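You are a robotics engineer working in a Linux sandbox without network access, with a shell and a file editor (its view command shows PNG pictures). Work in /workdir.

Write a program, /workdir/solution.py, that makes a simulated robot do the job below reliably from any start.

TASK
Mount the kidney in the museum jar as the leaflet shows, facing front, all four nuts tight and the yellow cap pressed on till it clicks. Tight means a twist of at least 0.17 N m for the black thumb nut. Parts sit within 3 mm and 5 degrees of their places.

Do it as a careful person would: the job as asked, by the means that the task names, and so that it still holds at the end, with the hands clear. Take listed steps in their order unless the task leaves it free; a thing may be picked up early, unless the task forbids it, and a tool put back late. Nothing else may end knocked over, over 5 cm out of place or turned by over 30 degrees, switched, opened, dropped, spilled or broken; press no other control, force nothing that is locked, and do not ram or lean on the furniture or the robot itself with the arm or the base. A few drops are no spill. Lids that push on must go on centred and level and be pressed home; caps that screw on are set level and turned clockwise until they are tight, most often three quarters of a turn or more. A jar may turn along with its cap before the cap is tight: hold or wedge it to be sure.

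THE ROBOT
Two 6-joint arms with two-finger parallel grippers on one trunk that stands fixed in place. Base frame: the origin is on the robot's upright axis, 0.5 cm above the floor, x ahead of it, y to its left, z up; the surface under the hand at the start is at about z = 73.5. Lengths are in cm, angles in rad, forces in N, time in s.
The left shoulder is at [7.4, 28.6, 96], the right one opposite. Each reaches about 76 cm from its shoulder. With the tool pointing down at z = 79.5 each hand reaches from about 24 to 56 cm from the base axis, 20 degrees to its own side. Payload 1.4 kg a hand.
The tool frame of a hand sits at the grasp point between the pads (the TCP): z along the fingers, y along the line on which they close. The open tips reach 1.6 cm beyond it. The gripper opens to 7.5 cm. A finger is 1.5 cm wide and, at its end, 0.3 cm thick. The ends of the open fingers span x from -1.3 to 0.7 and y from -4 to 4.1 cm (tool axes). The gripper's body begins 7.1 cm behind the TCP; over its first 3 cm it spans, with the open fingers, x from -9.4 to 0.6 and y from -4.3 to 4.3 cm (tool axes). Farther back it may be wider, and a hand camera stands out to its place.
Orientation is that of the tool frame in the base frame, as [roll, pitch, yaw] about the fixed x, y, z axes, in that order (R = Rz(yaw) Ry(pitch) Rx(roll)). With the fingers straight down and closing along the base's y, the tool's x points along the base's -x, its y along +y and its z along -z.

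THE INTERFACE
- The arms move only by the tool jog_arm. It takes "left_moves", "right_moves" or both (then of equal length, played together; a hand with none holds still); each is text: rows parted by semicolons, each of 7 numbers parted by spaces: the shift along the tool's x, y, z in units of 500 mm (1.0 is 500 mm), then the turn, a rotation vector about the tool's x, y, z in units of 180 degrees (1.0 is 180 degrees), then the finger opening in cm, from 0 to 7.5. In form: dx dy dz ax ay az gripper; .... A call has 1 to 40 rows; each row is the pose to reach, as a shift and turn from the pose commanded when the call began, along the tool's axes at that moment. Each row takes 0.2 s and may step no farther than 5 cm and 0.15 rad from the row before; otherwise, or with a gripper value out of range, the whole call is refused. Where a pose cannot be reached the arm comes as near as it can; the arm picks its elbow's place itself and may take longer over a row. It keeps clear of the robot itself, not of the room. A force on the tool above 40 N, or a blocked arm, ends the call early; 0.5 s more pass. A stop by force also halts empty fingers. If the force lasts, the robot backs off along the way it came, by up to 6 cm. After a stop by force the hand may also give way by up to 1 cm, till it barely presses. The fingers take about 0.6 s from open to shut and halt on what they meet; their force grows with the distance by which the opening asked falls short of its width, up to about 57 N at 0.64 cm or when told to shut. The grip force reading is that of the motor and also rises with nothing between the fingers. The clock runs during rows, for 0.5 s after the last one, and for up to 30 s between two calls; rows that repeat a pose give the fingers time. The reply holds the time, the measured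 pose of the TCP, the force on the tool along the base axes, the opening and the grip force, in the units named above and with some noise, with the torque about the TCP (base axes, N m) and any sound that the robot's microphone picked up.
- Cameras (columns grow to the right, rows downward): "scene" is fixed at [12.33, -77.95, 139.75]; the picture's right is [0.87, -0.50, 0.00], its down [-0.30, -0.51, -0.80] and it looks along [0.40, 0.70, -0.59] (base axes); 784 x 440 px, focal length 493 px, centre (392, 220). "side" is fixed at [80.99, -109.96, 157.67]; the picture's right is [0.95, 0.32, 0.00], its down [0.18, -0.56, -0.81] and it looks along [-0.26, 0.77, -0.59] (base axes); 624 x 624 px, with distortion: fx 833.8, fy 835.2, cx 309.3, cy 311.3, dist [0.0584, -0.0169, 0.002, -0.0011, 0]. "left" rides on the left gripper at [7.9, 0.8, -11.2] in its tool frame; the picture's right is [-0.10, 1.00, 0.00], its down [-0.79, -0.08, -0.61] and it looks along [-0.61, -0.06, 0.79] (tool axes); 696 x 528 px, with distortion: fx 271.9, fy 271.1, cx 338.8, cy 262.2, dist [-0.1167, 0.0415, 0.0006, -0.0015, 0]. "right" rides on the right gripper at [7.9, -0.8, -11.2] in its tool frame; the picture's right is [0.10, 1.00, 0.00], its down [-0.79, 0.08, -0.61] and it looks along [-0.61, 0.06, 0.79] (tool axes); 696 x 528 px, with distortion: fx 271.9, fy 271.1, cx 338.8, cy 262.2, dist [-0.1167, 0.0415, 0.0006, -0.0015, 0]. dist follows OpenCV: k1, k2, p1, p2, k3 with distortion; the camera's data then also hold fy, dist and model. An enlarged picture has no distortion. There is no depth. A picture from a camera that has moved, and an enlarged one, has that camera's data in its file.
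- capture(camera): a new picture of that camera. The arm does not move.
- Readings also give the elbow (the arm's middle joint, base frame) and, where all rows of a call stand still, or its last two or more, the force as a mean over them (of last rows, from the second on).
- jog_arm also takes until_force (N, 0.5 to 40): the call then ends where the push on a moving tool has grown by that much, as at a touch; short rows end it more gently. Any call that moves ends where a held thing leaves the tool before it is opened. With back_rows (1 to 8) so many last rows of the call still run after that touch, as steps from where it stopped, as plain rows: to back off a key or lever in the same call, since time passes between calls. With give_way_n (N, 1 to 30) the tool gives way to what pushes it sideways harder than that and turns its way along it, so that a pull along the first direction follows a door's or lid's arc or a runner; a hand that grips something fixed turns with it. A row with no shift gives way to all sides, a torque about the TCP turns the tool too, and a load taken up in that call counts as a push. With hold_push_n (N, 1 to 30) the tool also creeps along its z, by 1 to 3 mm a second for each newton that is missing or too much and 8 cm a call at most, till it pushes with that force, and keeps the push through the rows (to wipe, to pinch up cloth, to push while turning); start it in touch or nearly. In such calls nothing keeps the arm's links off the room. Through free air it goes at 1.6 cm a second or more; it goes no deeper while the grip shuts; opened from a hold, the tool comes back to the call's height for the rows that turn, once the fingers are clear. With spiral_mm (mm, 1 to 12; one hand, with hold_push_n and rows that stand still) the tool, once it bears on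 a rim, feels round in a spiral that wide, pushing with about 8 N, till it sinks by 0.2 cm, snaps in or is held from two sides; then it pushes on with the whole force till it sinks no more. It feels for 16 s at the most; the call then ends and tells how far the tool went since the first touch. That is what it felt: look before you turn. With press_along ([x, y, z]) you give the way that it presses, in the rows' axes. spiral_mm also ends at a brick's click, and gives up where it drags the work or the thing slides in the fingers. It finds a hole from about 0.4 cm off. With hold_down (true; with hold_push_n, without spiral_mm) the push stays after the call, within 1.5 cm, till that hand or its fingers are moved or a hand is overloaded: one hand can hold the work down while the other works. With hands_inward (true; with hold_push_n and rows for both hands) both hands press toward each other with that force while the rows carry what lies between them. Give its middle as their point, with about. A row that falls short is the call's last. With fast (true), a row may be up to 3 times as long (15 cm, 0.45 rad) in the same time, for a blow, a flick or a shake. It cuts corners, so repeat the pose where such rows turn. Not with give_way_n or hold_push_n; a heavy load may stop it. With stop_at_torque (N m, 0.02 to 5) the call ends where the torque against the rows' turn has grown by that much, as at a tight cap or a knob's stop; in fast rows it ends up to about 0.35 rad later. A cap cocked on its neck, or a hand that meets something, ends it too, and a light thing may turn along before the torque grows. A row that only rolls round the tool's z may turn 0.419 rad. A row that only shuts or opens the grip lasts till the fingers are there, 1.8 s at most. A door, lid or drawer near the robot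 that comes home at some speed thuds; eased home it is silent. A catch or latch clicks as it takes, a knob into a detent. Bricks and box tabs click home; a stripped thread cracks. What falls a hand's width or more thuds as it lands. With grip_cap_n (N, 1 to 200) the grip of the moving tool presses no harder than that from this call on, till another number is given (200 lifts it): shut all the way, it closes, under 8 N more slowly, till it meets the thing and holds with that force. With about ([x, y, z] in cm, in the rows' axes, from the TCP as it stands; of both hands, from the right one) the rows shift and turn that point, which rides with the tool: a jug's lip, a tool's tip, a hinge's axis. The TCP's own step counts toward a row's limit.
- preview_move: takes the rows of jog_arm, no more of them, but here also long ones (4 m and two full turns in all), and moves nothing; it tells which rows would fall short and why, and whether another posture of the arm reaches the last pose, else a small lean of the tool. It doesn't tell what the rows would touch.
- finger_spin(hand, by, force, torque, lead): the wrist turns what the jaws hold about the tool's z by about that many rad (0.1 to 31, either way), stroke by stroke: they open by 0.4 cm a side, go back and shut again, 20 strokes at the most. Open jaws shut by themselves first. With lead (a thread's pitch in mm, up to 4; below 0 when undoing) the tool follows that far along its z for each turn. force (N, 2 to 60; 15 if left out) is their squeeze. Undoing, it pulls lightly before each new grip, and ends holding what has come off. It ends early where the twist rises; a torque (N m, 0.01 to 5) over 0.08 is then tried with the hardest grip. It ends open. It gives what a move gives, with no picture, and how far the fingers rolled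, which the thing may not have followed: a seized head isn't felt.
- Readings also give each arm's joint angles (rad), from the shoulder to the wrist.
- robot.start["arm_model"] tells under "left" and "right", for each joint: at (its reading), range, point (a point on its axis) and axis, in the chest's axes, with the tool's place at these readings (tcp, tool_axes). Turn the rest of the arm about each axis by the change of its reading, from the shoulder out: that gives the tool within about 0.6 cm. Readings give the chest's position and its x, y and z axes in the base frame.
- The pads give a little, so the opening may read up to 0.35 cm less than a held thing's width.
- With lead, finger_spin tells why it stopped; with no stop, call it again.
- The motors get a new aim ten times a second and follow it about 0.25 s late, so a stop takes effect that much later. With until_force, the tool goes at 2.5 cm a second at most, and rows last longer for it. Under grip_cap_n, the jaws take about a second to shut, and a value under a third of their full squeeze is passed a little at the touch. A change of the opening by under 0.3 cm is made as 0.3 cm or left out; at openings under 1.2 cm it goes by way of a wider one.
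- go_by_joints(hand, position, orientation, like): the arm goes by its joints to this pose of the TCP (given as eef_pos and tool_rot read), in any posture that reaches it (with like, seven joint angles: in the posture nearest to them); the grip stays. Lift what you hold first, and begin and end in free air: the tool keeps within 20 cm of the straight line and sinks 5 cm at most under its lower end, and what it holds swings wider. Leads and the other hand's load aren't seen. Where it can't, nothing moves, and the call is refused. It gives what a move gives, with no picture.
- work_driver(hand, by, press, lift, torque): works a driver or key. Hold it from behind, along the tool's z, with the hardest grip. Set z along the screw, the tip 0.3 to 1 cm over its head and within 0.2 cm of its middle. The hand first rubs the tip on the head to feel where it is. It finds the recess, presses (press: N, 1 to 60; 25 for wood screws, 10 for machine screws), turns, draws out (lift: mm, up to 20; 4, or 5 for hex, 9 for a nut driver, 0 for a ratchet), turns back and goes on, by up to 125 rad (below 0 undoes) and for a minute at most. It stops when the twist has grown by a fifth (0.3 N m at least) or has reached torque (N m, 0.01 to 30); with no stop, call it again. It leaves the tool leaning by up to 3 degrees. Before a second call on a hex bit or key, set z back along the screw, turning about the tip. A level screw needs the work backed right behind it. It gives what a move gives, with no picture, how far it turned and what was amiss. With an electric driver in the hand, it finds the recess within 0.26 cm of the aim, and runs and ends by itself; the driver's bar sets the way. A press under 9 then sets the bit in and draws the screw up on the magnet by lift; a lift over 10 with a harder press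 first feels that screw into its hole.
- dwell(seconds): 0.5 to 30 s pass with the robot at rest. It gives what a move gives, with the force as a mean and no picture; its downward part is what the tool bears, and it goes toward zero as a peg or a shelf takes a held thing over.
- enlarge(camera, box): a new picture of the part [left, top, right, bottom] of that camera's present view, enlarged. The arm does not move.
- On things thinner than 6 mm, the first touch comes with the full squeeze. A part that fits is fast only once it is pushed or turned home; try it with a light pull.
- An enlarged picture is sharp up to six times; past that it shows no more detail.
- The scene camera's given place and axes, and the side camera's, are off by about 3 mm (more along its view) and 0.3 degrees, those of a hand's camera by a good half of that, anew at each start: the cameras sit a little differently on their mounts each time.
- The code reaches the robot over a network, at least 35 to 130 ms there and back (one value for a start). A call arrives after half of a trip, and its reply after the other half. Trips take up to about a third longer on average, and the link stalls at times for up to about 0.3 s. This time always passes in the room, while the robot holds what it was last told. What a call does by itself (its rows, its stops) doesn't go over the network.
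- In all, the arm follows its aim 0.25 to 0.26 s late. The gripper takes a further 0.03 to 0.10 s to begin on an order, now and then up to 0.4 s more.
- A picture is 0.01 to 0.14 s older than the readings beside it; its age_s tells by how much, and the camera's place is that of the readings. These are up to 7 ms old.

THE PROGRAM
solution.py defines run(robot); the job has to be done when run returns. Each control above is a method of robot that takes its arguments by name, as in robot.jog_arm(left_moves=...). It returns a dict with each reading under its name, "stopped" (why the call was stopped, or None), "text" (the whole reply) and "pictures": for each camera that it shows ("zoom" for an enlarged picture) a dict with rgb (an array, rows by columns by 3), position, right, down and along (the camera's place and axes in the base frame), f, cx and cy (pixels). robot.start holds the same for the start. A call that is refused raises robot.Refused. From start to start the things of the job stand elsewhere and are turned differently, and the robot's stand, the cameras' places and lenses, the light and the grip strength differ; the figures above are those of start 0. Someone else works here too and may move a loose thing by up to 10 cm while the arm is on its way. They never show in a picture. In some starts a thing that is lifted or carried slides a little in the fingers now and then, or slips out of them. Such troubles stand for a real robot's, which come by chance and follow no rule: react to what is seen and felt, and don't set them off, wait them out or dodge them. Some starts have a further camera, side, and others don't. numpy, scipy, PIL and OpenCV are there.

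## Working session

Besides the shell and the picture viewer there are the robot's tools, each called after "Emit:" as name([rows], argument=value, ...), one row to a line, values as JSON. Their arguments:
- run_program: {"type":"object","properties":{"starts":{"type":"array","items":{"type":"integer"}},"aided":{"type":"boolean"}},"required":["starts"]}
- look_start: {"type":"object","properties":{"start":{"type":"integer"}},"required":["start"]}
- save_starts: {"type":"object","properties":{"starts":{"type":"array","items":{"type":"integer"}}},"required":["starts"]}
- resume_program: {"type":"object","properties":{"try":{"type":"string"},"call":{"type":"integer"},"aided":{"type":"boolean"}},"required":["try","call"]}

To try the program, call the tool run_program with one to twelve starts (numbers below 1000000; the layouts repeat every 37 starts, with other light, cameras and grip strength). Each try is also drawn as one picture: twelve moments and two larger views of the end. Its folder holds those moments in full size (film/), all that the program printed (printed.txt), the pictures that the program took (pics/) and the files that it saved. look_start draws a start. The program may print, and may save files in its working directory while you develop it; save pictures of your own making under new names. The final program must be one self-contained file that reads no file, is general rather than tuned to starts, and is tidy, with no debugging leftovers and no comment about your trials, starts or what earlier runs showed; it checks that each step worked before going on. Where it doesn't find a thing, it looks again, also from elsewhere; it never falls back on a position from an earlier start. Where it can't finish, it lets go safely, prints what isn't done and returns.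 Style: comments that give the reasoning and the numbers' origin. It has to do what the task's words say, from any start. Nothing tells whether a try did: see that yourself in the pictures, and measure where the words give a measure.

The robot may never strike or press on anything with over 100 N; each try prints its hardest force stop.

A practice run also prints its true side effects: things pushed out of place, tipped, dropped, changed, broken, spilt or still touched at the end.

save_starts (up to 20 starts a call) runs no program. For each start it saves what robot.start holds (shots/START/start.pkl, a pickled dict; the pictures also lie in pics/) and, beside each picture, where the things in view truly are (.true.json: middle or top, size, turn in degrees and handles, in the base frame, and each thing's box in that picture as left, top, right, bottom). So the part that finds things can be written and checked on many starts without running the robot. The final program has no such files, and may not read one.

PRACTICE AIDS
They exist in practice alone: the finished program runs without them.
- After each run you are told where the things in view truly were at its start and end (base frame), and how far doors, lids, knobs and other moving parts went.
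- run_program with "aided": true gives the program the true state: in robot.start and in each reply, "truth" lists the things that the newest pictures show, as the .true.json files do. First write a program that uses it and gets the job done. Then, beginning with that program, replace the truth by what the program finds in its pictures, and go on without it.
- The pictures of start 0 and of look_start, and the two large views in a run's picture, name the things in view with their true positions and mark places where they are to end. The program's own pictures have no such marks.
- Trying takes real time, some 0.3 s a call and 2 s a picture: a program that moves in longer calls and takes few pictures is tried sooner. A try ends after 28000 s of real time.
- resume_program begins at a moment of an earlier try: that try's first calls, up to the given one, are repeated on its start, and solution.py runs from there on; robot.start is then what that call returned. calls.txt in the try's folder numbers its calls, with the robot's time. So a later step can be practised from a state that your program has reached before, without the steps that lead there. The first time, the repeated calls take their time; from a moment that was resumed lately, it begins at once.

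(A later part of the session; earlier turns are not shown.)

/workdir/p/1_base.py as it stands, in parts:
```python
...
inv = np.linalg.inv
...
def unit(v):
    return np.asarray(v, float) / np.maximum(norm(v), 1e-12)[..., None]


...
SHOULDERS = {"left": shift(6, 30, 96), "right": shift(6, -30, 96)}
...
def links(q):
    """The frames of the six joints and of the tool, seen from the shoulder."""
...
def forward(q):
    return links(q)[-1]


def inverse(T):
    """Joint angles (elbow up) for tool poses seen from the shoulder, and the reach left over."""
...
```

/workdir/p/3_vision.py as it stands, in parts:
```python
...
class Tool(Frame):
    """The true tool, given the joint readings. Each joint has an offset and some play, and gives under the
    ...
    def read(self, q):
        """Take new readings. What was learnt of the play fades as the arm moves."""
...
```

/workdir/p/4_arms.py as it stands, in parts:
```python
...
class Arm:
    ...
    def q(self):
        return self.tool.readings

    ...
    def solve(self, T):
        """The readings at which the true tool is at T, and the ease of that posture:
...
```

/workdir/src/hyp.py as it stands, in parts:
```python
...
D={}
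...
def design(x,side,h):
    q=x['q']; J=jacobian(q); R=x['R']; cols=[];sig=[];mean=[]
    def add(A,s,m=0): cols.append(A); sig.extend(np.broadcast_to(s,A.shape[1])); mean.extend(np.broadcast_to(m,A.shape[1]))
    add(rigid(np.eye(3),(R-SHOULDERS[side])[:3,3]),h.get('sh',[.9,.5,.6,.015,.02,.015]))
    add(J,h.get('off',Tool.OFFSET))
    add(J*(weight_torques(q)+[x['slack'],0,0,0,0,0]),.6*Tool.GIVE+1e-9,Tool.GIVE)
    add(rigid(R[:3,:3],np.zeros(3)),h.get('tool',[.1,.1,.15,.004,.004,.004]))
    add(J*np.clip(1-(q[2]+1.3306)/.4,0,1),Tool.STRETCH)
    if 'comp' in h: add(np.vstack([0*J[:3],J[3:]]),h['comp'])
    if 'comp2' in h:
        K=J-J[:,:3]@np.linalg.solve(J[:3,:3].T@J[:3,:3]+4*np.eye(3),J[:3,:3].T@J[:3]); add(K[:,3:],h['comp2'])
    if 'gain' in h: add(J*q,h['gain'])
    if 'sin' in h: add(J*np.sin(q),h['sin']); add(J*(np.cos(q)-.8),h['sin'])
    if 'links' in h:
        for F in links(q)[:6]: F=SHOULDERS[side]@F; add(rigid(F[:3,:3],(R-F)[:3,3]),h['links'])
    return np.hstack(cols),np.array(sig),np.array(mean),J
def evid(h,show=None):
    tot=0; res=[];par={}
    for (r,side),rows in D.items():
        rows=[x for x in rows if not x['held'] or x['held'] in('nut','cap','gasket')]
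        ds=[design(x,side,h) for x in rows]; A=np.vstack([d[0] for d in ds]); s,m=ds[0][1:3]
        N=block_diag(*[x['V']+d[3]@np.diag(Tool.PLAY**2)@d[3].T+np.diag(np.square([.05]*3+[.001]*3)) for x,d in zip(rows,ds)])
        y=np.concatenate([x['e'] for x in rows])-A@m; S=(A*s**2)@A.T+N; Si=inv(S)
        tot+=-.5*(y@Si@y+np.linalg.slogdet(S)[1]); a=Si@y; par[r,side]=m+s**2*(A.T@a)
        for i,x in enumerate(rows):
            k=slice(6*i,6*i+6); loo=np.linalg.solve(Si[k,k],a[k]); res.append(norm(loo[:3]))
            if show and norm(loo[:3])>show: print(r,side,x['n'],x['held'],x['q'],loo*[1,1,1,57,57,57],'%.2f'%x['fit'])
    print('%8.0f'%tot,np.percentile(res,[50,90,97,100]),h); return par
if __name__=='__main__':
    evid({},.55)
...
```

```bash
cd /workdir && python3 - <<'E'
import re
s=open('src/hyp.py').read()
s=s.replace("    add(J*np.clip(1-(q[2]+1.3306)/.4,0,1),Tool.STRETCH)\n","""    add(J*np.clip(1-(q[2]+1.3306)/.4,0,1),Tool.STRETCH*h.get('st',1)+1e-9)
    if 'dls' in h:
        lam,w,sg=h['dls']; W=np.diag([1,1,1,w,w,w]); Jw=W@J
        add((J@np.linalg.solve(Jw.T@Jw+lam**2*np.eye(6),Jw.T@W))[:,:3],sg)
    if 'dlc' in h:
        lam,w,sg=h['dlc']; W=np.diag([1,1,1,w,w,w]); Jw=W@J
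        add((J-(J@np.linalg.solve(Jw.T@Jw+lam**2*np.eye(6),Jw.T@W))[:,:3]@J[:3])[:,3:],sg)
    if 'rad' in h:
        b0,sg=h['rad']; F=links(q); u=unit((F[3]-F[1])[:3,3]); add(np.r_[u,0,0,0][:,None]/(1+((q[2]+1.3306)/b0)**2),sg)
""")
s=s[:s.index("if __name__")]
open('src/hyp.py','w').write(s)
E
cat > /tmp/a.py <<'E'
exec(open('/workdir/src/hyp.py').read())
for k in D: D[k]=[x for x in D[k] if x['fit']>.785]
evid({})
for b0 in .3,.6,1: evid(dict(rad=(b0,1)))
for lam in 1,2,4,8:
  for w in 10,30,100: evid(dict(dls=(lam,w,[.9,.5,.6]),sh=[.3,.3,.3,.015,.02,.015],st=.3))
for lam in 2,5: evid(dict(dlc=(lam,30,[.04,.03,.06])))
E
python3 /tmp/a.py
```

```text
    7628 [0.11 0.3  0.48 1.7 ] {}
    7899 [0.1  0.26 0.46 1.73] {'rad': (0.3, 1)}
    7829 [0.1  0.28 0.46 1.74] {'rad': (0.6, 1)}
    7764 [0.11 0.27 0.46 1.74] {'rad': (1, 1)}
    7544 [0.11 0.29 0.49 1.7 ] {'dls': (1, 10, [0.9, 0.5, 0.6]), 'sh': [0.3, 0.3, 0.3, 0.015, 0.02, 0.015], 'st': 0.3}
    7658 [0.11 0.29 0.49 1.7 ] {'dls': (1, 30, [0.9, 0.5, 0.6]), 'sh': [0.3, 0.3, 0.3, 0.015, 0.02, 0.015], 'st': 0.3}
    7663 [0.11 0.29 0.49 1.7 ] {'dls': (1, 100, [0.9, 0.5, 0.6]), 'sh': [0.3, 0.3, 0.3, 0.015, 0.02, 0.015], 'st': 0.3}
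    7509 [0.11 0.29 0.5  1.7 ] {'dls': (2, 10, [0.9, 0.5, 0.6]), 'sh': [0.3, 0.3, 0.3, 0.015, 0.02, 0.015], 'st': 0.3}
    7733 [0.1  0.26 0.46 1.71] {'dls': (2, 30, [0.9, 0.5, 0.6]), 'sh': [0.3, 0.3, 0.3, 0.015, 0.02, 0.015], 'st': 0.3}
    7834 [0.1  0.26 0.44 1.71] {'dls': (2, 100, [0.9, 0.5, 0.6]), 'sh': [0.3, 0.3, 0.3, 0.015, 0.02, 0.015], 'st': 0.3}
    7504 [0.11 0.3  0.49 1.71] {'dls': (4, 10, [0.9, 0.5, 0.6]), 'sh': [0.3, 0.3, 0.3, 0.015, 0.02, 0.015], 'st': 0.3}
    7705 [0.1  0.25 0.45 1.73] {'dls': (4, 30, [0.9, 0.5, 0.6]), 'sh': [0.3, 0.3, 0.3, 0.015, 0.02, 0.015], 'st': 0.3}
    7898 [0.1  0.25 0.45 1.73] {'dls': (4, 100, [0.9, 0.5, 0.6]), 'sh': [0.3, 0.3, 0.3, 0.015, 0.02, 0.015], 'st': 0.3}
    7503 [0.1  0.3  0.48 1.72] {'dls': (8, 10, [0.9, 0.5, 0.6]), 'sh': [0.3, 0.3, 0.3, 0.015, 0.02, 0.015], 'st': 0.3}
    7654 [0.1  0.27 0.45 1.73] {'dls': (8, 30, [0.9, 0.5, 0.6]), 'sh': [0.3, 0.3, 0.3, 0.015, 0.02, 0.015], 'st': 0.3}
    7816 [0.1  0.26 0.44 1.76] {'dls': (8, 100, [0.9, 0.5, 0.6]), 'sh': [0.3, 0.3, 0.3, 0.015, 0.02, 0.015], 'st': 0.3}
    7583 [0.11 0.29 0.47 1.7 ] {'dlc': (2, 30, [0.04, 0.03, 0.06])}
    7626 [0.11 0.28 0.46 1.69] {'dlc': (5, 30, [0.04, 0.03, 0.06])}
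```

```bash
cd /workdir && cat > /tmp/a.py <<'E'
exec(open('/workdir/src/hyp.py').read())
for k in D: D[k]=[x for x in D[k] if x['fit']>.785]
full=dict(D)
for k in D: D[k]=[x for x in D[k] if x['q'][2]>-.45]
h=dict(st=0); par=evid(h)
for (r,side),rows in full.items():
    p=par[r,side]; o=[]
    for x in sorted(rows,key=lambda x:x['q'][2]):
        if x['q'][2]<-.45:
            A=design(x,side,h)[0]; e=x['e']-A@p; F=links(x['q']); u=unit((F[3]-F[1])[:3,3])
            o.append('%.1f:%+.2f%s'%(inverse(forward(x['q']))[1],e[:3]@u,'*' if x['held'] else ''))
    print(r,side[0],p[:3],'w%.3f'%p[9],' '.join(o))
E
python3 /tmp/a.py
```

```text
    4838 [0.11 0.23 0.39 1.7 ] {'st': 0}
043.51 l [ 0.61  0.04 -0.43] w0.004 1.0:-0.09* 1.8:-0.09 2.8:-0.07 3.5:-0.14 4.5:-0.06*
043.51 r [-0.53 -0.44 -0.01] w-0.052 0.9:-0.03 1.1:-0.04 2.7:-0.05 3.5:-0.05* 3.5:-0.10* 3.6:+0.04* 4.1:-0.02 4.5:-0.11*
043.70 l [ 2.29  0.27 -0.07] w0.080 2.4:-0.64 4.8:-0.09
043.70 r [0.28 0.27 0.19] w-0.013 0.9:-0.04 1.4:-0.06 1.8:-0.02 2.3:-0.04 3.3:+0.02* 3.9:+0.06* 4.3:+0.03 4.9:-0.03*
043.72 l [ 0.23 -0.4  -0.19] w0.016 1.0:-0.11 3.1:-0.03* 3.1:-0.02* 3.2:+0.08 3.4:+0.04 3.5:-0.08 4.5:-0.02*
043.72 r [ 2.06 -0.52 -0.2 ] w0.077 0.6:-1.49 0.8:-1.42 2.8:+0.02 3.5:-0.15*
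045.38 l [-0.22 -0.01  0.03] w-0.027 2.5:-0.01 4.2:-0.03
045.38 r [ 0.87  0.44 -0.2 ] w0.033 2.3:-0.02 2.5:-0.02 2.8:-0.04 3.6:-0.01* 3.7:+0.02 3.7:+0.03* 3.9:-0.02* 3.9:-0.06* 4.5:+0.02* 4.5:+0.01*
045.42 l [ 0.22 -0.08 -0.11] w0.020 2.2:-0.07 2.5:-0.08 2.9:-0.09* 3.2:-0.08 4.0:-0.06 4.6:-0.08
045.42 r [ 0.83  0.13 -0.24] w0.048 0.6:-0.55 0.9:-0.51 2.0:-0.19* 2.5:-0.09* 2.5:-0.07 2.8:-0.09 3.6:-0.06* 3.8:+0.07 4.1:-0.01* 4.4:-0.02*
045.45 l [ 1.61 -0.18 -0.58] w0.066 1.5:-0.28 2.3:-0.60 2.6:+0.23 2.9:-0.16 3.3:-0.15* 3.7:-0.07 3.8:-0.25 4.0:-0.19 4.1:+0.01 4.3:+0.04 4.7:-0.08
045.45 r [-0.41  0.38 -0.4 ] w-0.023 0.9:-0.00 1.7:-0.01 1.7:-0.01 2.9:+0.07* 3.4:-0.06* 3.6:-0.06* 3.7:+0.03 3.9:-0.03 4.0:+0.07* 4.5:-0.00
045.46 l [0.96 0.56 0.27] w0.025 2.2:-0.06 3.1:-0.03 3.3:-0.02 3.6:-0.04 3.6:-0.06* 3.7:-0.00 4.0:-0.06 4.3:-0.01
045.46 r [0.11 0.12 0.37] w0.019 0.2:-0.00 1.1:+0.05* 2.1:+0.10 2.3:+0.04 2.6:+0.11 3.0:+0.07* 3.2:+0.13* 4.4:-0.03*
045.47 l [ 2.41  0.02 -0.49] w0.041 1.3:-0.67 2.0:-0.13 2.7:-0.10 3.3:-0.06 3.8:-0.15* 4.1:-0.11 4.6:-0.11*
045.47 r [-0.03 -0.08 -0.22] w-0.019 2.4:+0.07 3.0:+0.05 3.3:-0.00* 3.4:+0.17* 3.5:+0.01* 4.5:+0.08*
045.60 l [ 1.73  0.5  -0.42] w0.041 2.4:-0.13 3.3:-0.11
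045.60 r [-1.18  0.06 -0.06] w-0.055 0.2:+0.76 0.5:+0.48 1.3:-0.18* 2.1:-0.03 2.6:-0.05 2.6:+0.00 2.7:-0.06* 2.8:-0.06 3.0:+0.06 3.3:-0.09 3.4:-0.01 3.4:-0.02* 3.6:-0.01* 3.6:-0.08 3.7:-0.04 3.8:-0.02* 3.9:-0.03
045.61 l [ 0.98  0.06 -0.11] w0.043 2.5:-0.31 3.3:-0.13 3.3:-0.18 3.5:-0.10* 3.6:-0.11 3.7:-0.13*
045.61 r [-0.17 -0.02  0.2 ] w0.001 2.9:+0.08 3.1:+0.02 3.4:+0.24 3.5:-0.07* 3.7:+0.26 3.8:+0.04* 3.8:+0.06 3.8:-0.02* 3.9:+0.01*
045.65 l [-1.27 -0.03 -0.04] w-0.062 1.1:+0.17* 2.1:+0.11 2.4:-0.08 2.5:+0.00 3.0:-0.10 3.3:-0.11* 3.3:-0.08 3.6:+0.02 3.7:-0.07 3.8:-0.11* 4.1:-0.09
045.65 r [ 0.08 -0.02 -0.07] w-0.012 1.9:-0.03 2.1:-0.02 2.5:+0.10 3.1:-0.04 3.2:-0.06* 3.9:-0.05 4.5:-0.04*
045.72 l [ 0.09 -0.01 -0.1 ] w0.016 2.4:-0.03 2.6:-0.07 2.7:-0.07 2.7:+0.10 3.3:+0.03 3.3:+0.01* 3.5:+0.11* 3.7:+0.06 3.8:-0.02* 4.0:-0.01 4.6:-0.06*
045.72 r [ 1.71 -0.27 -0.04] w0.075 2.5:-0.14* 2.6:-0.72 2.7:-0.73 3.4:-0.35 3.5:-0.14*
```

```bash
cd /workdir && python3 - <<'E'
s=open('src/hyp.py').read()
s=s.replace("    if 'rad' in h:","""    if 'fade' in h:
        b0,pw,sg=h['fade']; bend=q[2]+1.3306; a=q[1]+bend/2; u=np.array([np.sin(a)*np.cos(q[0]),np.sin(a)*np.sin(q[0]),np.cos(a)]); f=1/(1+(bend/b0)**pw)
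        add(np.vstack([np.c_[np.eye(3)-f*np.outer(u,u),f*u],np.zeros((3,4))]),sg,[.5,0,-.1,0])
    if 'rad' in h:""")
s=s.replace("np.diag(np.square([.05]*3+[.001]*3))","np.diag(np.square([.05]*3+[.001]*3))+h.get('rn',0)**2*(np.outer(d[0][:,33],d[0][:,33]) if 'fade' in h else 0)")
open('src/hyp.py','w').write(s)
E
cat > /tmp/a.py <<'E'
exec(open('/workdir/src/hyp.py').read())
for k in D: D[k]=[x for x in D[k] if x['fit']>.785 and x['q'][1]>-.1]
evid({}); sh=[.2,.2,.2,.015,.02,.015]
for b0,pw in (.3,2),(.45,2),(.6,2),(.4,3),(.5,3),(.5,4): evid(dict(fade=(b0,pw,[1,.4,.5,.3]),sh=sh,st=0))
for st in .3,1: evid(dict(fade=(.45,2,[1,.4,.5,.3]),sh=sh,st=st))
for sg in .1,.6: evid(dict(fade=(.45,2,[1,.4,.5,sg]),sh=sh,st=0))
for rn in .2,.4: evid(dict(fade=(.45,2,[1,.4,.5,.3]),sh=sh,st=0,rn=rn))
evid(dict(fade=(.45,2,[1,.4,.5,.3]),sh=sh,st=0,links=[.05]*3+[.002]*3))
evid(dict(fade=(.45,2,[1,.4,.5,.3]),sh=sh,st=0,links=[.05]*3+[.005]*3))
evid(dict(fade=(.45,2,[1,.4,.5,.3]),sh=sh,st=0,gain=.01))
evid(dict(fade=(.45,2,[1,.4,.5,.3]),sh=sh,st=0),.36)
E
python3 /tmp/a.py | sed "s/'sh': [^]]*\],//"
```

```text
    7010 [0.1  0.27 0.43 0.96] {}
    7156 [0.09 0.25 0.43 0.97] {'fade': (0.3, 2, [1, 0.4, 0.5, 0.3]),  'st': 0}
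    7144 [0.1  0.25 0.42 0.98] {'fade': (0.45, 2, [1, 0.4, 0.5, 0.3]),  'st': 0}
    7115 [0.1  0.25 0.42 0.97] {'fade': (0.6, 2, [1, 0.4, 0.5, 0.3]),  'st': 0}
    7167 [0.09 0.25 0.43 0.93] {'fade': (0.4, 3, [1, 0.4, 0.5, 0.3]),  'st': 0}
    7151 [0.1  0.26 0.42 0.94] {'fade': (0.5, 3, [1, 0.4, 0.5, 0.3]),  'st': 0}
    7154 [0.09 0.25 0.43 0.95] {'fade': (0.5, 4, [1, 0.4, 0.5, 0.3]),  'st': 0}
    7266 [0.1  0.23 0.41 0.79] {'fade': (0.45, 2, [1, 0.4, 0.5, 0.3]),  'st': 0.3}
    7298 [0.1  0.23 0.41 0.79] {'fade': (0.45, 2, [1, 0.4, 0.5, 0.3]),  'st': 1}
    7126 [0.1  0.25 0.41 0.98] {'fade': (0.45, 2, [1, 0.4, 0.5, 0.1]),  'st': 0}
    7144 [0.1  0.25 0.43 0.98] {'fade': (0.45, 2, [1, 0.4, 0.5, 0.6]),  'st': 0}
    7187 [0.1  0.25 0.41 1.04] {'fade': (0.45, 2, [1, 0.4, 0.5, 0.3]),  'st': 0, 'rn': 0.2}
    7183 [0.1  0.25 0.41 1.07] {'fade': (0.45, 2, [1, 0.4, 0.5, 0.3]),  'st': 0, 'rn': 0.4}
    7217 [0.1  0.25 0.39 0.81] {'fade': (0.45, 2, [1, 0.4, 0.5, 0.3]),  'st': 0, 'links': [0.05, 0.05, 0.05, 0.002, 0.002, 0.002]}
    7190 [0.1  0.25 0.39 0.73] {'fade': (0.45, 2, [1, 0.4, 0.5, 0.3]),  'st': 0, 'links': [0.05, 0.05, 0.05, 0.005, 0.005, 0.005]}
    7096 [0.09 0.25 0.43 0.92] {'fade': (0.45, 2, [1, 0.4, 0.5, 0.3]),  'st': 0, 'gain': 0.01}
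043.51 left s035 None [-0.32  0.84 -0.05  0.14  0.46 -0.54] [ 0.41  0.08  0.   -0.15  0.1  -0.29] 0.90
043.51 right s094 None [ 1.08  0.09  0.45  0.11 -0.82  0.48] [ 0.12 -0.4  -0.06  0.22  0.17  0.44] 0.94
043.51 right s105 cap [ 0.57  0.77 -0.58  0.75 -0.24  0.32] [-0.16  0.37  0.07 -0.49  0.05 -0.79] 0.84
043.72 right s026 None [ 0.92  0.65 -0.67  1.13 -0.83  1.1 ] [0.09 0.54 0.23 0.07 0.   0.1 ] 0.80
043.72 right s039 None [ 0.21  0.8   0.14 -0.36  0.04 -0.04] [ 0.14 -0.97  0.01 -0.12 -0.04 -0.77] 0.90
043.72 right s076 None [ 0.41  1.14 -1.03  0.65  0.68 -0.67] [-0.4   0.47  0.01  0.06  0.52  0.06] 0.89
043.72 right s083 None [ 0.41  1.1  -0.99  0.64  0.72 -0.66] [-0.49  0.41  0.04  0.01  0.56  0.13] 0.90
045.45 left s019 None [ 0.09  1.24 -0.73  0.48 -0.73  0.88] [-0.41 -0.02 -0.11 -0.13  0.03 -0.17] 0.80
045.45 left s065 None [-0.01  1.22 -0.69  0.18 -0.38  0.34] [ 0.62 -0.1  -0.08 -0.02  0.22  0.21] 0.87
045.47 left s017 None [ 0.02  1.23 -0.88  0.2  -1.09  0.54] [-0.06 -0.66 -0.24 -0.2   0.17 -0.69] 0.88
045.60 right s045 None [ 0.22  1.43 -1.17  0.53  0.41 -0.37] [ 0.33 -0.52 -0.71  0.09  0.58 -0.31] 0.81
045.60 right s046 None [ 0.22  1.43 -1.06  0.43  0.43 -0.38] [ 0.02 -0.6  -0.38  0.01  0.43  0.36] 0.80
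045.60 right s081 None [ 0.24  0.41  0.18  0.13 -0.07  0.04] [ 0.17  0.42  0.04  0.21 -0.14  0.35] 0.81
045.65 left s062 None [-0.42 -0.08  0.64 -0.04 -0.55  0.26] [-0.06 -0.36 -0.02  0.2  -0.39  0.74] 0.83
045.72 right s038 None [ 0.21  0.8   0.14 -0.36  0.04 -0.04] [ 0.1  -0.47  0.06 -0.03 -0.06 -0.37] 0.91
045.72 right s090 None [ 0.43  0.97 -0.69  0.38  0.6  -0.51] [-0.48  0.32 -0.04 -0.02  0.21  0.07] 0.89
    7144 [0.1  0.25 0.42 0.98] {'fade': (0.45, 2, [1, 0.4, 0.5, 0.3]),  'st': 0}
```

```bash
cd /workdir && cat > /tmp/a.py <<'E'
exec(open('/workdir/src/hyp.py').read())
np.set_printoptions(precision=2,suppress=True,linewidth=220,sign=' ',floatmode='fixed')
for keys in [[('045.72','right'),('043.72','right')],[('043.70','left')],[('045.45','left')]]:
  print(keys)
  for x in sorted(sum((D[k] for k in keys),[]),key=lambda x:x['q'][2]):
    if x['fit']<.785 or x['q'][1]<-.1 or np.sqrt(np.linalg.eigvalsh(x['V'][:3,:3])[-1])>.2: continue
    T=x['R'].copy(); T[:3,3]+=x['e'][:3]; T[:3,:3]=Rotation.from_rotvec(x['e'][3:]).as_matrix()@T[:3,:3]
    qt,re=inverse(inv(SHOULDERS[keys[0][1]])@T)
    print(x['n'],x['thing'][:3],x['q'],qt-x['q'],x['e'][:3],'%.1f %.1f'%(inverse(forward(x['q']))[1],re))
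E
python3 /tmp/a.py | awk 'NR<62'
```

```text
[('045.72', 'right'), ('043.72', 'right')]
s076 jar [ 0.41  1.14 -1.03  0.65  0.68 -0.67] [-0.00  0.09 -0.14  0.17  0.05 -0.04] [-1.58 -0.14 -1.90] 0.6 0.2
s083 jar [ 0.41  1.10 -0.99  0.64  0.72 -0.66] [-0.00  0.09 -0.14  0.17  0.05 -0.04] [-1.53 -0.16 -1.79] 0.8 0.3
s112 jar [ 0.73  0.90 -0.71  0.45 -0.18  0.16] [-0.03  0.08 -0.13  0.14  0.06 -0.05] [ 0.31 -1.28 -2.25] 2.5 1.6
s083 jar [ 0.43  0.97 -0.69  0.38  0.60 -0.51] [-0.01  0.07 -0.11  0.15  0.05 -0.04] [-0.81 -0.54 -1.79] 2.6 1.8
s090 jar [ 0.43  0.97 -0.69  0.38  0.60 -0.51] [-0.01  0.07 -0.10  0.14  0.05 -0.03] [-0.82 -0.51 -1.80] 2.7 1.9
s026 jar [ 0.92  0.65 -0.67  1.13 -0.83  1.10] [-0.04  0.04 -0.04  0.05  0.06 -0.09] [ 0.66 -1.62 -1.65] 2.8 2.5
s097 jar [ 0.43  0.94 -0.60  0.34  0.62 -0.51] [-0.01  0.09 -0.15  0.17  0.06 -0.05] [-0.50 -0.38 -1.69] 3.4 2.2
s041 jar [ 0.75  0.86 -0.59  0.32 -0.25  0.20] [-0.04  0.08 -0.10  0.12  0.07 -0.06] [ 0.61 -1.37 -2.57] 3.5 2.6
s040 jar [ 0.75  0.86 -0.59  0.33 -0.25  0.20] [-0.03  0.07 -0.10  0.13  0.06 -0.05] [ 0.41 -1.26 -2.41] 3.5 2.6
s018 jar [ 0.83  0.51 -0.38  0.54 -0.41  0.33] [-0.04  0.05 -0.06  0.10  0.06 -0.06] [ 0.52 -1.23 -2.08] 5.7 5.0
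s089 jar [ 0.57  0.76 -0.34  0.07 -0.06  0.04] [-0.03  0.07 -0.10  0.13  0.06 -0.05] [ 0.44 -1.04 -2.32] 6.2 5.0
s089 jar [ 0.58  0.76 -0.33  0.08 -0.06  0.04] [-0.03  0.08 -0.11  0.13  0.07 -0.05] [ 0.67 -1.14 -2.40] 6.3 5.0
s082 jar [ 0.58  0.76 -0.33  0.06 -0.05  0.03] [-0.03  0.07 -0.11  0.13  0.07 -0.05] [ 0.63 -1.16 -2.42] 6.3 5.0
s096 jar [ 0.58  0.75 -0.33  0.07 -0.06  0.05] [-0.03  0.08 -0.11  0.13  0.07 -0.05] [ 0.67 -1.14 -2.40] 6.3 5.0
s075 jar [ 0.58  0.75 -0.33  0.06 -0.05  0.04] [-0.03  0.08 -0.11  0.14  0.07 -0.05] [ 0.65 -1.09 -2.41] 6.3 5.0
s082 jar [ 0.58  0.75 -0.33  0.08 -0.05  0.04] [-0.03  0.07 -0.10  0.13  0.06 -0.05] [ 0.44 -1.06 -2.30] 6.4 5.2
s103 jar [ 0.58  0.75 -0.33  0.07 -0.06  0.05] [-0.03  0.08 -0.11  0.13  0.06 -0.05] [ 0.65 -1.14 -2.42] 6.4 5.1
s024 jar [ 0.88  0.45 -0.28  0.51 -0.44  0.40] [-0.04  0.05 -0.04  0.09  0.06 -0.06] [ 0.53 -1.29 -2.13] 7.0 6.4
s021 jar [ 0.95  0.49 -0.18  0.31 -0.70  0.47] [-0.05  0.04 -0.03  0.06  0.08 -0.07] [ 1.04 -1.39 -2.34] 8.4 8.0
s047 jar [ 0.45  0.50 -0.07 -0.01  0.65 -0.31] [-0.03  0.06 -0.08  0.13  0.05 -0.04] [ 0.36 -0.80 -1.89] 9.9 8.7
s048 jar [ 0.45  0.50 -0.06 -0.02  0.65 -0.31] [-0.03  0.07 -0.09  0.13  0.06 -0.05] [ 0.54 -0.86 -1.99] 10.0 8.7
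s079 jar [ 0.30  0.30 -0.00  0.30  0.58 -0.42] [-0.02  0.06 -0.07  0.11  0.05 -0.04] [ 0.07 -0.53 -1.55] 10.9 9.8
s040 lid [ 0.22  0.89  0.12 -0.44  0.04 -0.04] [-0.02  0.06 -0.12  0.15  0.06 -0.04] [ 0.40 -0.58 -1.88] 13.1 11.1
s039 lid [ 0.22  0.89  0.13 -0.44  0.04 -0.04] [-0.02  0.05 -0.10  0.14  0.05 -0.04] [ 0.08 -0.53 -1.75] 13.1 11.4
s038 lid [ 0.21  0.80  0.14 -0.36  0.04 -0.04] [-0.02  0.05 -0.10  0.14  0.05 -0.04] [ 0.05 -0.39 -1.81] 13.3 11.6
s039 lid [ 0.21  0.80  0.14 -0.36  0.04 -0.04] [-0.02  0.07 -0.11  0.15  0.06 -0.04] [ 0.32 -0.44 -1.92] 13.3 11.3
s100 jar [ 0.53  0.24  0.31 -0.16  0.59 -0.27] [-0.03  0.05 -0.05  0.10  0.05 -0.04] [ 0.32 -0.69 -2.03] 16.3 15.4
s072 jar [ 0.23  0.22  0.31 -0.11  0.69 -0.34] [-0.03  0.07 -0.08  0.11  0.06 -0.04] [ 0.54 -0.60 -1.77] 16.4 14.9
s035 jar [ 0.72  0.05  0.54 -0.30 -0.06  0.04] [-0.05  0.05 -0.04  0.09  0.08 -0.05] [ 0.78 -0.82 -2.45] 21.0 20.1
s036 jar [ 0.72  0.05  0.54 -0.30 -0.07  0.04] [-0.05  0.05 -0.04  0.08  0.09 -0.05] [ 0.91 -0.95 -2.57] 21.1 20.3
s060 jar [ 0.27 -0.05  0.61 -0.15  0.66 -0.32] [-0.03  0.08 -0.06  0.09  0.07 -0.05] [ 0.56 -0.54 -1.83] 22.5 21.2
s059 jar [ 0.27 -0.05  0.62 -0.15  0.66 -0.32] [-0.03  0.06 -0.05  0.09  0.06 -0.04] [ 0.30 -0.52 -1.71] 22.7 21.6
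[('043.70', 'left')]
s024 hol [-0.31  1.16 -0.71  0.18 -1.12  0.64] [ 0.03  0.17 -0.32  0.31 -0.06  0.10] [ 0.71  1.63 -1.22] 2.4 0.5
s059 jar [-0.49  0.55 -0.46  0.73 -0.82  0.73] [ 0.04  0.10 -0.16  0.18 -0.05  0.09] [ 0.93  1.34 -0.93] 4.8 3.2
s016 jar [-1.00  0.78 -0.32  0.34  0.91 -0.79] [ 0.05  0.04 -0.04  0.05 -0.06  0.11] [ 1.68  2.06 -1.78] 6.5 6.0
s040 hol [-0.32  0.78 -0.20  0.18 -1.03  0.77] [ 0.03  0.09 -0.17  0.20 -0.05  0.08] [ 1.09  1.24 -0.78] 8.1 5.9
s095 jar [-0.58  0.51 -0.16  0.08 -0.72  0.33] [ 0.04  0.07 -0.10  0.14 -0.06  0.07] [ 1.37  1.54 -1.68] 8.7 7.3
s041 hol [-0.32  0.82 -0.15  0.09 -1.03  0.77] [ 0.04  0.09 -0.16  0.21 -0.05  0.09] [ 1.05  1.36 -0.71] 8.8 6.6
s017 hol [-0.23  0.88 -0.14  0.25 -0.69  0.85] [ 0.03  0.09 -0.16  0.19 -0.05  0.08] [ 0.58  1.17 -0.58] 8.8 6.6
s011 jar [-0.90  0.70 -0.14 -0.03  0.66 -0.43] [ 0.06  0.05 -0.06  0.09 -0.08  0.09] [ 1.74  1.84 -2.05] 8.9 8.0
s050 hol [-0.42  0.78  0.07 -0.07  0.02 -0.02] [ 0.04  0.07 -0.13  0.15 -0.07  0.09] [ 0.69  1.44 -1.38] 12.1 10.1
s046 hol [-0.59  0.68  0.18  0.01  0.40 -0.52] [ 0.06  0.06 -0.10  0.12 -0.07  0.09] [ 0.90  1.88 -1.36] 14.0 12.3
s051 hol [-0.42  0.70  0.18 -0.09  0.02 -0.02] [ 0.04  0.06 -0.10  0.14 -0.06  0.07] [ 0.48  1.48 -1.35] 14.0 12.2
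s126 jar [-0.48  0.25  0.20  0.05 -0.79  0.41] [ 0.05  0.08 -0.10  0.14 -0.07  0.08] [ 1.34  1.42 -1.36] 14.4 12.7
s021 hol [-0.38  0.75  0.26 -0.33 -0.30  0.26] [ 0.04  0.05 -0.10  0.15 -0.05  0.06] [ 0.73  1.61 -1.30] 15.5 13.6
s064 jar [-0.36  0.14  0.37 -0.03 -0.75  0.36] [ 0.05  0.08 -0.08  0.12 -0.07  0.07] [ 1.16  1.26 -1.42] 17.6 15.9
s114 jar [-0.36  0.03  0.44  0.11 -0.89  0.52] [ 0.05  0.08 -0.09  0.13 -0.07  0.09] [ 1.20  1.16 -1.10] 19.0 17.3
[('045.45', 'left')]
s064 hol [-0.03  1.32 -0.85  0.21 -0.34  0.29] [ 0.01  0.25 -0.48  0.34 -0.05  0.07] [-0.19  0.22 -2.22] 1.5 -0.3
s019 hol [ 0.09  1.24 -0.73  0.48 -0.73  0.88] [ 0.01  0.10 -0.17  0.15 -0.01  0.02] [-0.50  0.16 -1.56] 2.3 1.2
s065 hol [-0.01  1.22 -0.69  0.18 -0.38  0.34] [ 0.00  0.17 -0.31  0.23 -0.01  0.02] [ 0.29  0.03 -2.11] 2.6 0.7
s014 hol [-0.40  1.21 -0.66  0.42  0.79 -0.93] [ 0.01  0.11 -0.19  0.17 -0.01  0.02] [-0.22  0.55 -1.68] 2.9 1.5
s081 jar [-0.44  0.84 -0.62  0.49 -0.02  0.00] [ 0.01  0.09 -0.12  0.11 -0.02  0.03] [ 0.09  0.73 -2.19] 3.3 2.3
s015 hol [-0.43  1.16 -0.57  0.42  0.80 -0.96] [ 0.02  0.10 -0.16  0.15 -0.01  0.03] [ 0.02  0.95 -1.68] 3.7 2.3
s010 hol [-0.37  1.14 -0.56  0.11  0.51 -0.46] [ 0.02  0.08 -0.12  0.12 -0.02  0.03] [-0.05  0.88 -2.09] 3.8 2.7
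s060 hol [-0.34  1.12 -0.54  0.32  0.67 -0.78] [ 0.02  0.08 -0.11  0.11 -0.02  0.04] [-0.16  0.83 -1.79] 4.0 2.9
s087 jar [-0.60  0.88 -0.53  0.37  0.70 -0.62] [ 0.02  0.08 -0.10  0.09 -0.02  0.04] [ 0.55  1.02 -2.19] 4.1 3.1
s127 jar [-0.74  0.84 -0.51  0.76  0.93 -1.12] [ 0.03  0.06 -0.07  0.06 -0.01  0.06] [ 0.58  1.18 -1.70] 4.3 3.6
s011 hol [-0.38  1.13 -0.47  0.04  0.52 -0.47] [ 0.02  0.08 -0.13  0.13 -0.02  0.03] [ 0.14  0.94 -2.08] 4.7 3.4
```

```bash
cd /workdir && cat > /tmp/a.py <<'E'
exec(open('/workdir/src/hyp.py').read())
np.set_printoptions(precision=3,suppress=True,linewidth=220,sign=' ',floatmode='fixed')
for k in D: D[k]=[x for x in D[k] if x['fit']>.785 and x['q'][1]>-.1]
evid({}); 
for off in [.005,.03,.05,.06,.03,.06],[.02,.05,.08,.1,.04,.06]:
  for st in 0,1:
    for sh in [.9,.5,.6,.015,.02,.015],[.4,.4,.5,.015,.02,.015]: par=evid(dict(off=off,st=st,sh=sh))
par=evid(dict(off=off,st=0,sh=[.6,.6,.6,.007,.007,.007]),.4)
for k,p in par.items(): print(k[0],k[1][0],p[:3].round(1),p[3:6],p[6:12],p[12:17]*1000)
E
python3 /tmp/a.py
```

```text
    7010 [ 0.101  0.270  0.435  0.955] {}
    6716 [ 0.103  0.273  0.512  1.218] {'off': [0.005, 0.03, 0.05, 0.06, 0.03, 0.06], 'st': 0, 'sh': [0.9, 0.5, 0.6, 0.015, 0.02, 0.015]}
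    6682 [ 0.102  0.276  0.516  1.217] {'off': [0.005, 0.03, 0.05, 0.06, 0.03, 0.06], 'st': 0, 'sh': [0.4, 0.4, 0.5, 0.015, 0.02, 0.015]}
    6975 [ 0.102  0.269  0.432  0.958] {'off': [0.005, 0.03, 0.05, 0.06, 0.03, 0.06], 'st': 1, 'sh': [0.9, 0.5, 0.6, 0.015, 0.02, 0.015]}
    6940 [ 0.101  0.271  0.430  0.948] {'off': [0.005, 0.03, 0.05, 0.06, 0.03, 0.06], 'st': 1, 'sh': [0.4, 0.4, 0.5, 0.015, 0.02, 0.015]}
    6676 [ 0.103  0.273  0.513  1.217] {'off': [0.02, 0.05, 0.08, 0.1, 0.04, 0.06], 'st': 0, 'sh': [0.9, 0.5, 0.6, 0.015, 0.02, 0.015]}
    6642 [ 0.102  0.275  0.516  1.216] {'off': [0.02, 0.05, 0.08, 0.1, 0.04, 0.06], 'st': 0, 'sh': [0.4, 0.4, 0.5, 0.015, 0.02, 0.015]}
    6934 [ 0.102  0.269  0.431  0.958] {'off': [0.02, 0.05, 0.08, 0.1, 0.04, 0.06], 'st': 1, 'sh': [0.9, 0.5, 0.6, 0.015, 0.02, 0.015]}
    6900 [ 0.101  0.270  0.430  0.948] {'off': [0.02, 0.05, 0.08, 0.1, 0.04, 0.06], 'st': 1, 'sh': [0.4, 0.4, 0.5, 0.015, 0.02, 0.015]}
043.51 left s035 None [-0.319  0.841 -0.053  0.145  0.455 -0.539] [ 0.419  0.069  0.022 -0.148  0.101 -0.293] 0.90
043.51 right s094 None [ 1.080  0.086  0.449  0.112 -0.817  0.483] [ 0.069 -0.392 -0.080  0.156  0.112  0.438] 0.94
043.51 right s105 cap [ 0.568  0.773 -0.579  0.752 -0.239  0.323] [-0.157  0.367  0.072 -0.502  0.052 -0.796] 0.84
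043.70 left s024 None [-0.312  1.163 -0.714  0.178 -1.125  0.641] [-0.521  0.270 -0.346  0.222  0.354 -0.295] 0.81
043.72 right s026 None [ 0.916  0.651 -0.669  1.127 -0.834  1.105] [ 0.169  0.621  0.204  0.371 -0.363  0.127] 0.80
043.72 right s036 None [ 0.720  0.047  0.544 -0.305 -0.066  0.044] [-0.027 -0.327 -0.365  0.237 -0.148  0.370] 0.81
043.72 right s039 None [ 0.210  0.797  0.136 -0.361  0.039 -0.042] [ 0.024 -0.774  0.348  0.061 -0.003 -0.830] 0.90
043.72 right s040 None [ 0.217  0.889  0.124 -0.436  0.039 -0.038] [-0.089  0.384  0.409  0.059 -0.004  0.190] 0.88
043.72 right s048 None [ 0.454  0.499 -0.065 -0.019  0.648 -0.309] [ 0.409  0.080 -0.032 -0.019 -0.208 -0.118] 0.85
043.72 right s060 None [ 0.274 -0.049  0.614 -0.145  0.662 -0.318] [ 0.308 -0.091 -0.305  0.246 -0.380 -0.063] 0.90
043.72 right s076 None [ 0.405  1.138 -1.032  0.648  0.684 -0.675] [-0.830  0.234 -0.201 -0.052  0.591 -0.054] 0.89
043.72 right s083 None [ 0.407  1.102 -0.985  0.642  0.722 -0.656] [-0.743  0.233 -0.158 -0.128  0.648  0.015] 0.90
045.42 right s022 None [ 0.258  1.154 -0.560  0.105 -0.270  0.489] [ 0.384  0.217  0.250  0.189  0.012  0.120] 0.80
045.42 right s031 None [ 0.229  1.435 -1.036  0.197 -0.127  0.133] [-0.335 -0.173 -0.150  0.090  0.396 -0.088] 0.88
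045.45 left s019 None [ 0.089  1.243 -0.731  0.482 -0.733  0.881] [-0.524 -0.150 -0.099 -0.110  0.056 -0.180] 0.80
045.45 left s065 None [-0.012  1.219 -0.693  0.183 -0.377  0.339] [ 0.497 -0.198 -0.053  0.019  0.245  0.269] 0.87
045.47 left s017 None [ 0.023  1.230 -0.883  0.199 -1.089  0.539] [-0.595 -0.677 -0.275 -0.220  0.168 -0.700] 0.88
045.60 right s045 None [ 0.218  1.433 -1.171  0.529  0.414 -0.368] [ 0.806 -0.560 -0.708  0.082  0.490 -0.385] 0.81
045.60 right s046 None [ 0.219  1.430 -1.059  0.426  0.430 -0.382] [ 0.412 -0.686 -0.458  0.007  0.364  0.299] 0.80
045.72 right s083 None [ 0.434  0.972 -0.688  0.382  0.597 -0.510] [-0.408 -0.082 -0.077 -0.095  0.241 -0.138] 0.88
045.72 right s090 None [ 0.434  0.972 -0.686  0.375  0.601 -0.510] [-0.608  0.272 -0.086 -0.073  0.223  0.057] 0.89
    6665 [ 0.103  0.275  0.515  1.210] {'off': [0.02, 0.05, 0.08, 0.1, 0.04, 0.06], 'st': 0, 'sh': [0.6, 0.6, 0.6, 0.007, 0.007, 0.007]}
043.51 l [ 0.600  0.000 -0.500] [ 0.002 -0.008  0.000] [ 0.003 -0.003  0.004  0.007 -0.006 -0.017] [ 1.914  0.633  0.701  4.858  7.862]
043.51 r [-0.500 -0.400  0.100] [-0.003 -0.007  0.001] [ 0.010 -0.006  0.006 -0.056  0.001 -0.018] [ 1.503  1.055  0.650  7.926  8.129]
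043.70 l [ 2.100  0.500  0.100] [-0.003 -0.011  0.002] [ 0.015  0.013 -0.006  0.082 -0.046  0.049] [  2.446   0.500   1.309   3.814  10.092]
043.70 r [ 0.400  0.300  0.000] [ 0.000 -0.010  0.000] [ 0.004 -0.013  0.004 -0.010 -0.004 -0.023] [ 1.438  1.089  0.817  7.470  7.662]
043.72 l [ 0.200 -0.300 -0.100] [ 0.000 -0.026  0.000] [ 0.001  0.012  0.006  0.015  0.019  0.012] [  2.389   0.704   0.518   4.379  10.105]
043.72 r [ 1.300 -1.500  0.200] [-0.001 -0.009  0.000] [ 0.004  0.039 -0.031  0.095  0.045 -0.022] [ 8.696 -0.542  1.379  1.525 15.551]
045.38 l [-0.200 -0.100  0.000] [ 0.003 -0.009 -0.001] [-0.005 -0.009  0.005 -0.028  0.010 -0.002] [ 2.762  0.864  0.598  3.315  8.472]
045.38 r [ 0.800  0.600 -0.500] [-0.001 -0.011  0.002] [ 0.015 -0.002 -0.011  0.039 -0.062 -0.041] [ 2.280  0.753  0.806  4.359  9.179]
045.42 l [ 0.200 -0.000 -0.100] [-0.003 -0.002 -0.000] [-0.004 -0.007 -0.006  0.022  0.026 -0.068] [ 2.271  0.767  0.887  3.451  9.146]
045.42 r [ 0.600  0.200 -0.300] [-0.000 -0.007 -0.001] [-0.004  0.014 -0.021  0.056  0.008 -0.041] [ 2.747  0.315  0.950  6.041  9.185]
045.45 l [ 1.400 -0.400 -0.500] [ 0.002  0.000  0.001] [ 0.010 -0.000 -0.007  0.076 -0.012  0.025] [ 2.757  0.230  1.351  4.437  6.565]
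045.45 r [-0.300  0.200 -0.300] [-0.004 -0.013  0.001] [ 0.010 -0.001  0.005 -0.025 -0.032 -0.024] [ 2.393  0.987  0.778  4.881  8.302]
045.46 l [ 0.900  0.500  0.300] [ 0.008 -0.012  0.000] [ 0.003  0.003  0.008  0.028 -0.027 -0.021] [  1.680   0.644   0.987   7.429  15.022]
045.46 r [ 0.400  0.000  0.100] [-0.005 -0.008 -0.001] [-0.009  0.000 -0.001  0.023  0.028 -0.014] [ 2.056  0.874  0.815  5.185  9.780]
045.47 l [ 2.100  0.300 -0.300] [ 0.002 -0.014 -0.000] [-0.003  0.010  0.001  0.037 -0.019  0.013] [ 2.573  0.599  1.052  7.234  2.767]
045.47 r [-0.000 -0.000 -0.100] [-0.006 -0.014 -0.001] [-0.005  0.011 -0.011 -0.024  0.004 -0.020] [ 2.835  0.659  0.729  5.376  5.701]
045.60 l [ 1.700  0.500 -0.500] [ 0.001 -0.010 -0.000] [-0.003 -0.007  0.006  0.045 -0.010 -0.034] [ 2.856  0.688  0.769  6.722  6.868]
045.60 r [-0.700  0.100 -0.600] [-0.002 -0.012  0.000] [ 0.000 -0.045  0.003 -0.044 -0.005  0.027] [ 3.050  3.299  0.916  3.304  7.803]
045.61 l [ 0.800  0.100 -0.100] [-0.006 -0.013  0.000] [ 0.004  0.003  0.003  0.050  0.007  0.013] [ 2.624  0.650  1.030  7.946  7.024]
045.61 r [-0.000  0.000 -0.200] [-0.001 -0.024  0.000] [ 0.003  0.017 -0.007  0.015  0.009  0.008] [ 2.317  0.717  0.805  3.610  5.763]
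045.65 l [-1.300  0.000 -0.200] [ 0.003 -0.011  0.001] [ 0.007 -0.007 -0.001 -0.058 -0.024 -0.000] [  2.110   0.804   0.858   6.363  12.284]
045.65 r [ 0.000  0.200 -0.300] [ 0.003 -0.010  0.001] [ 0.004 -0.007  0.002 -0.004 -0.029  0.018] [ 1.946  1.018  0.845  5.877  9.773]
045.72 l [ 0.000  0.100  0.100] [ 0.002 -0.024 -0.001] [-0.004  0.010  0.007  0.013  0.018  0.010] [ 1.955  0.758  0.401  6.357  9.851]
045.72 r [ 1.300 -0.800  0.200] [-0.001 -0.007 -0.000] [-0.003  0.016 -0.008  0.088  0.046 -0.024] [ 4.703 -0.021  1.295  0.286  9.883]
```

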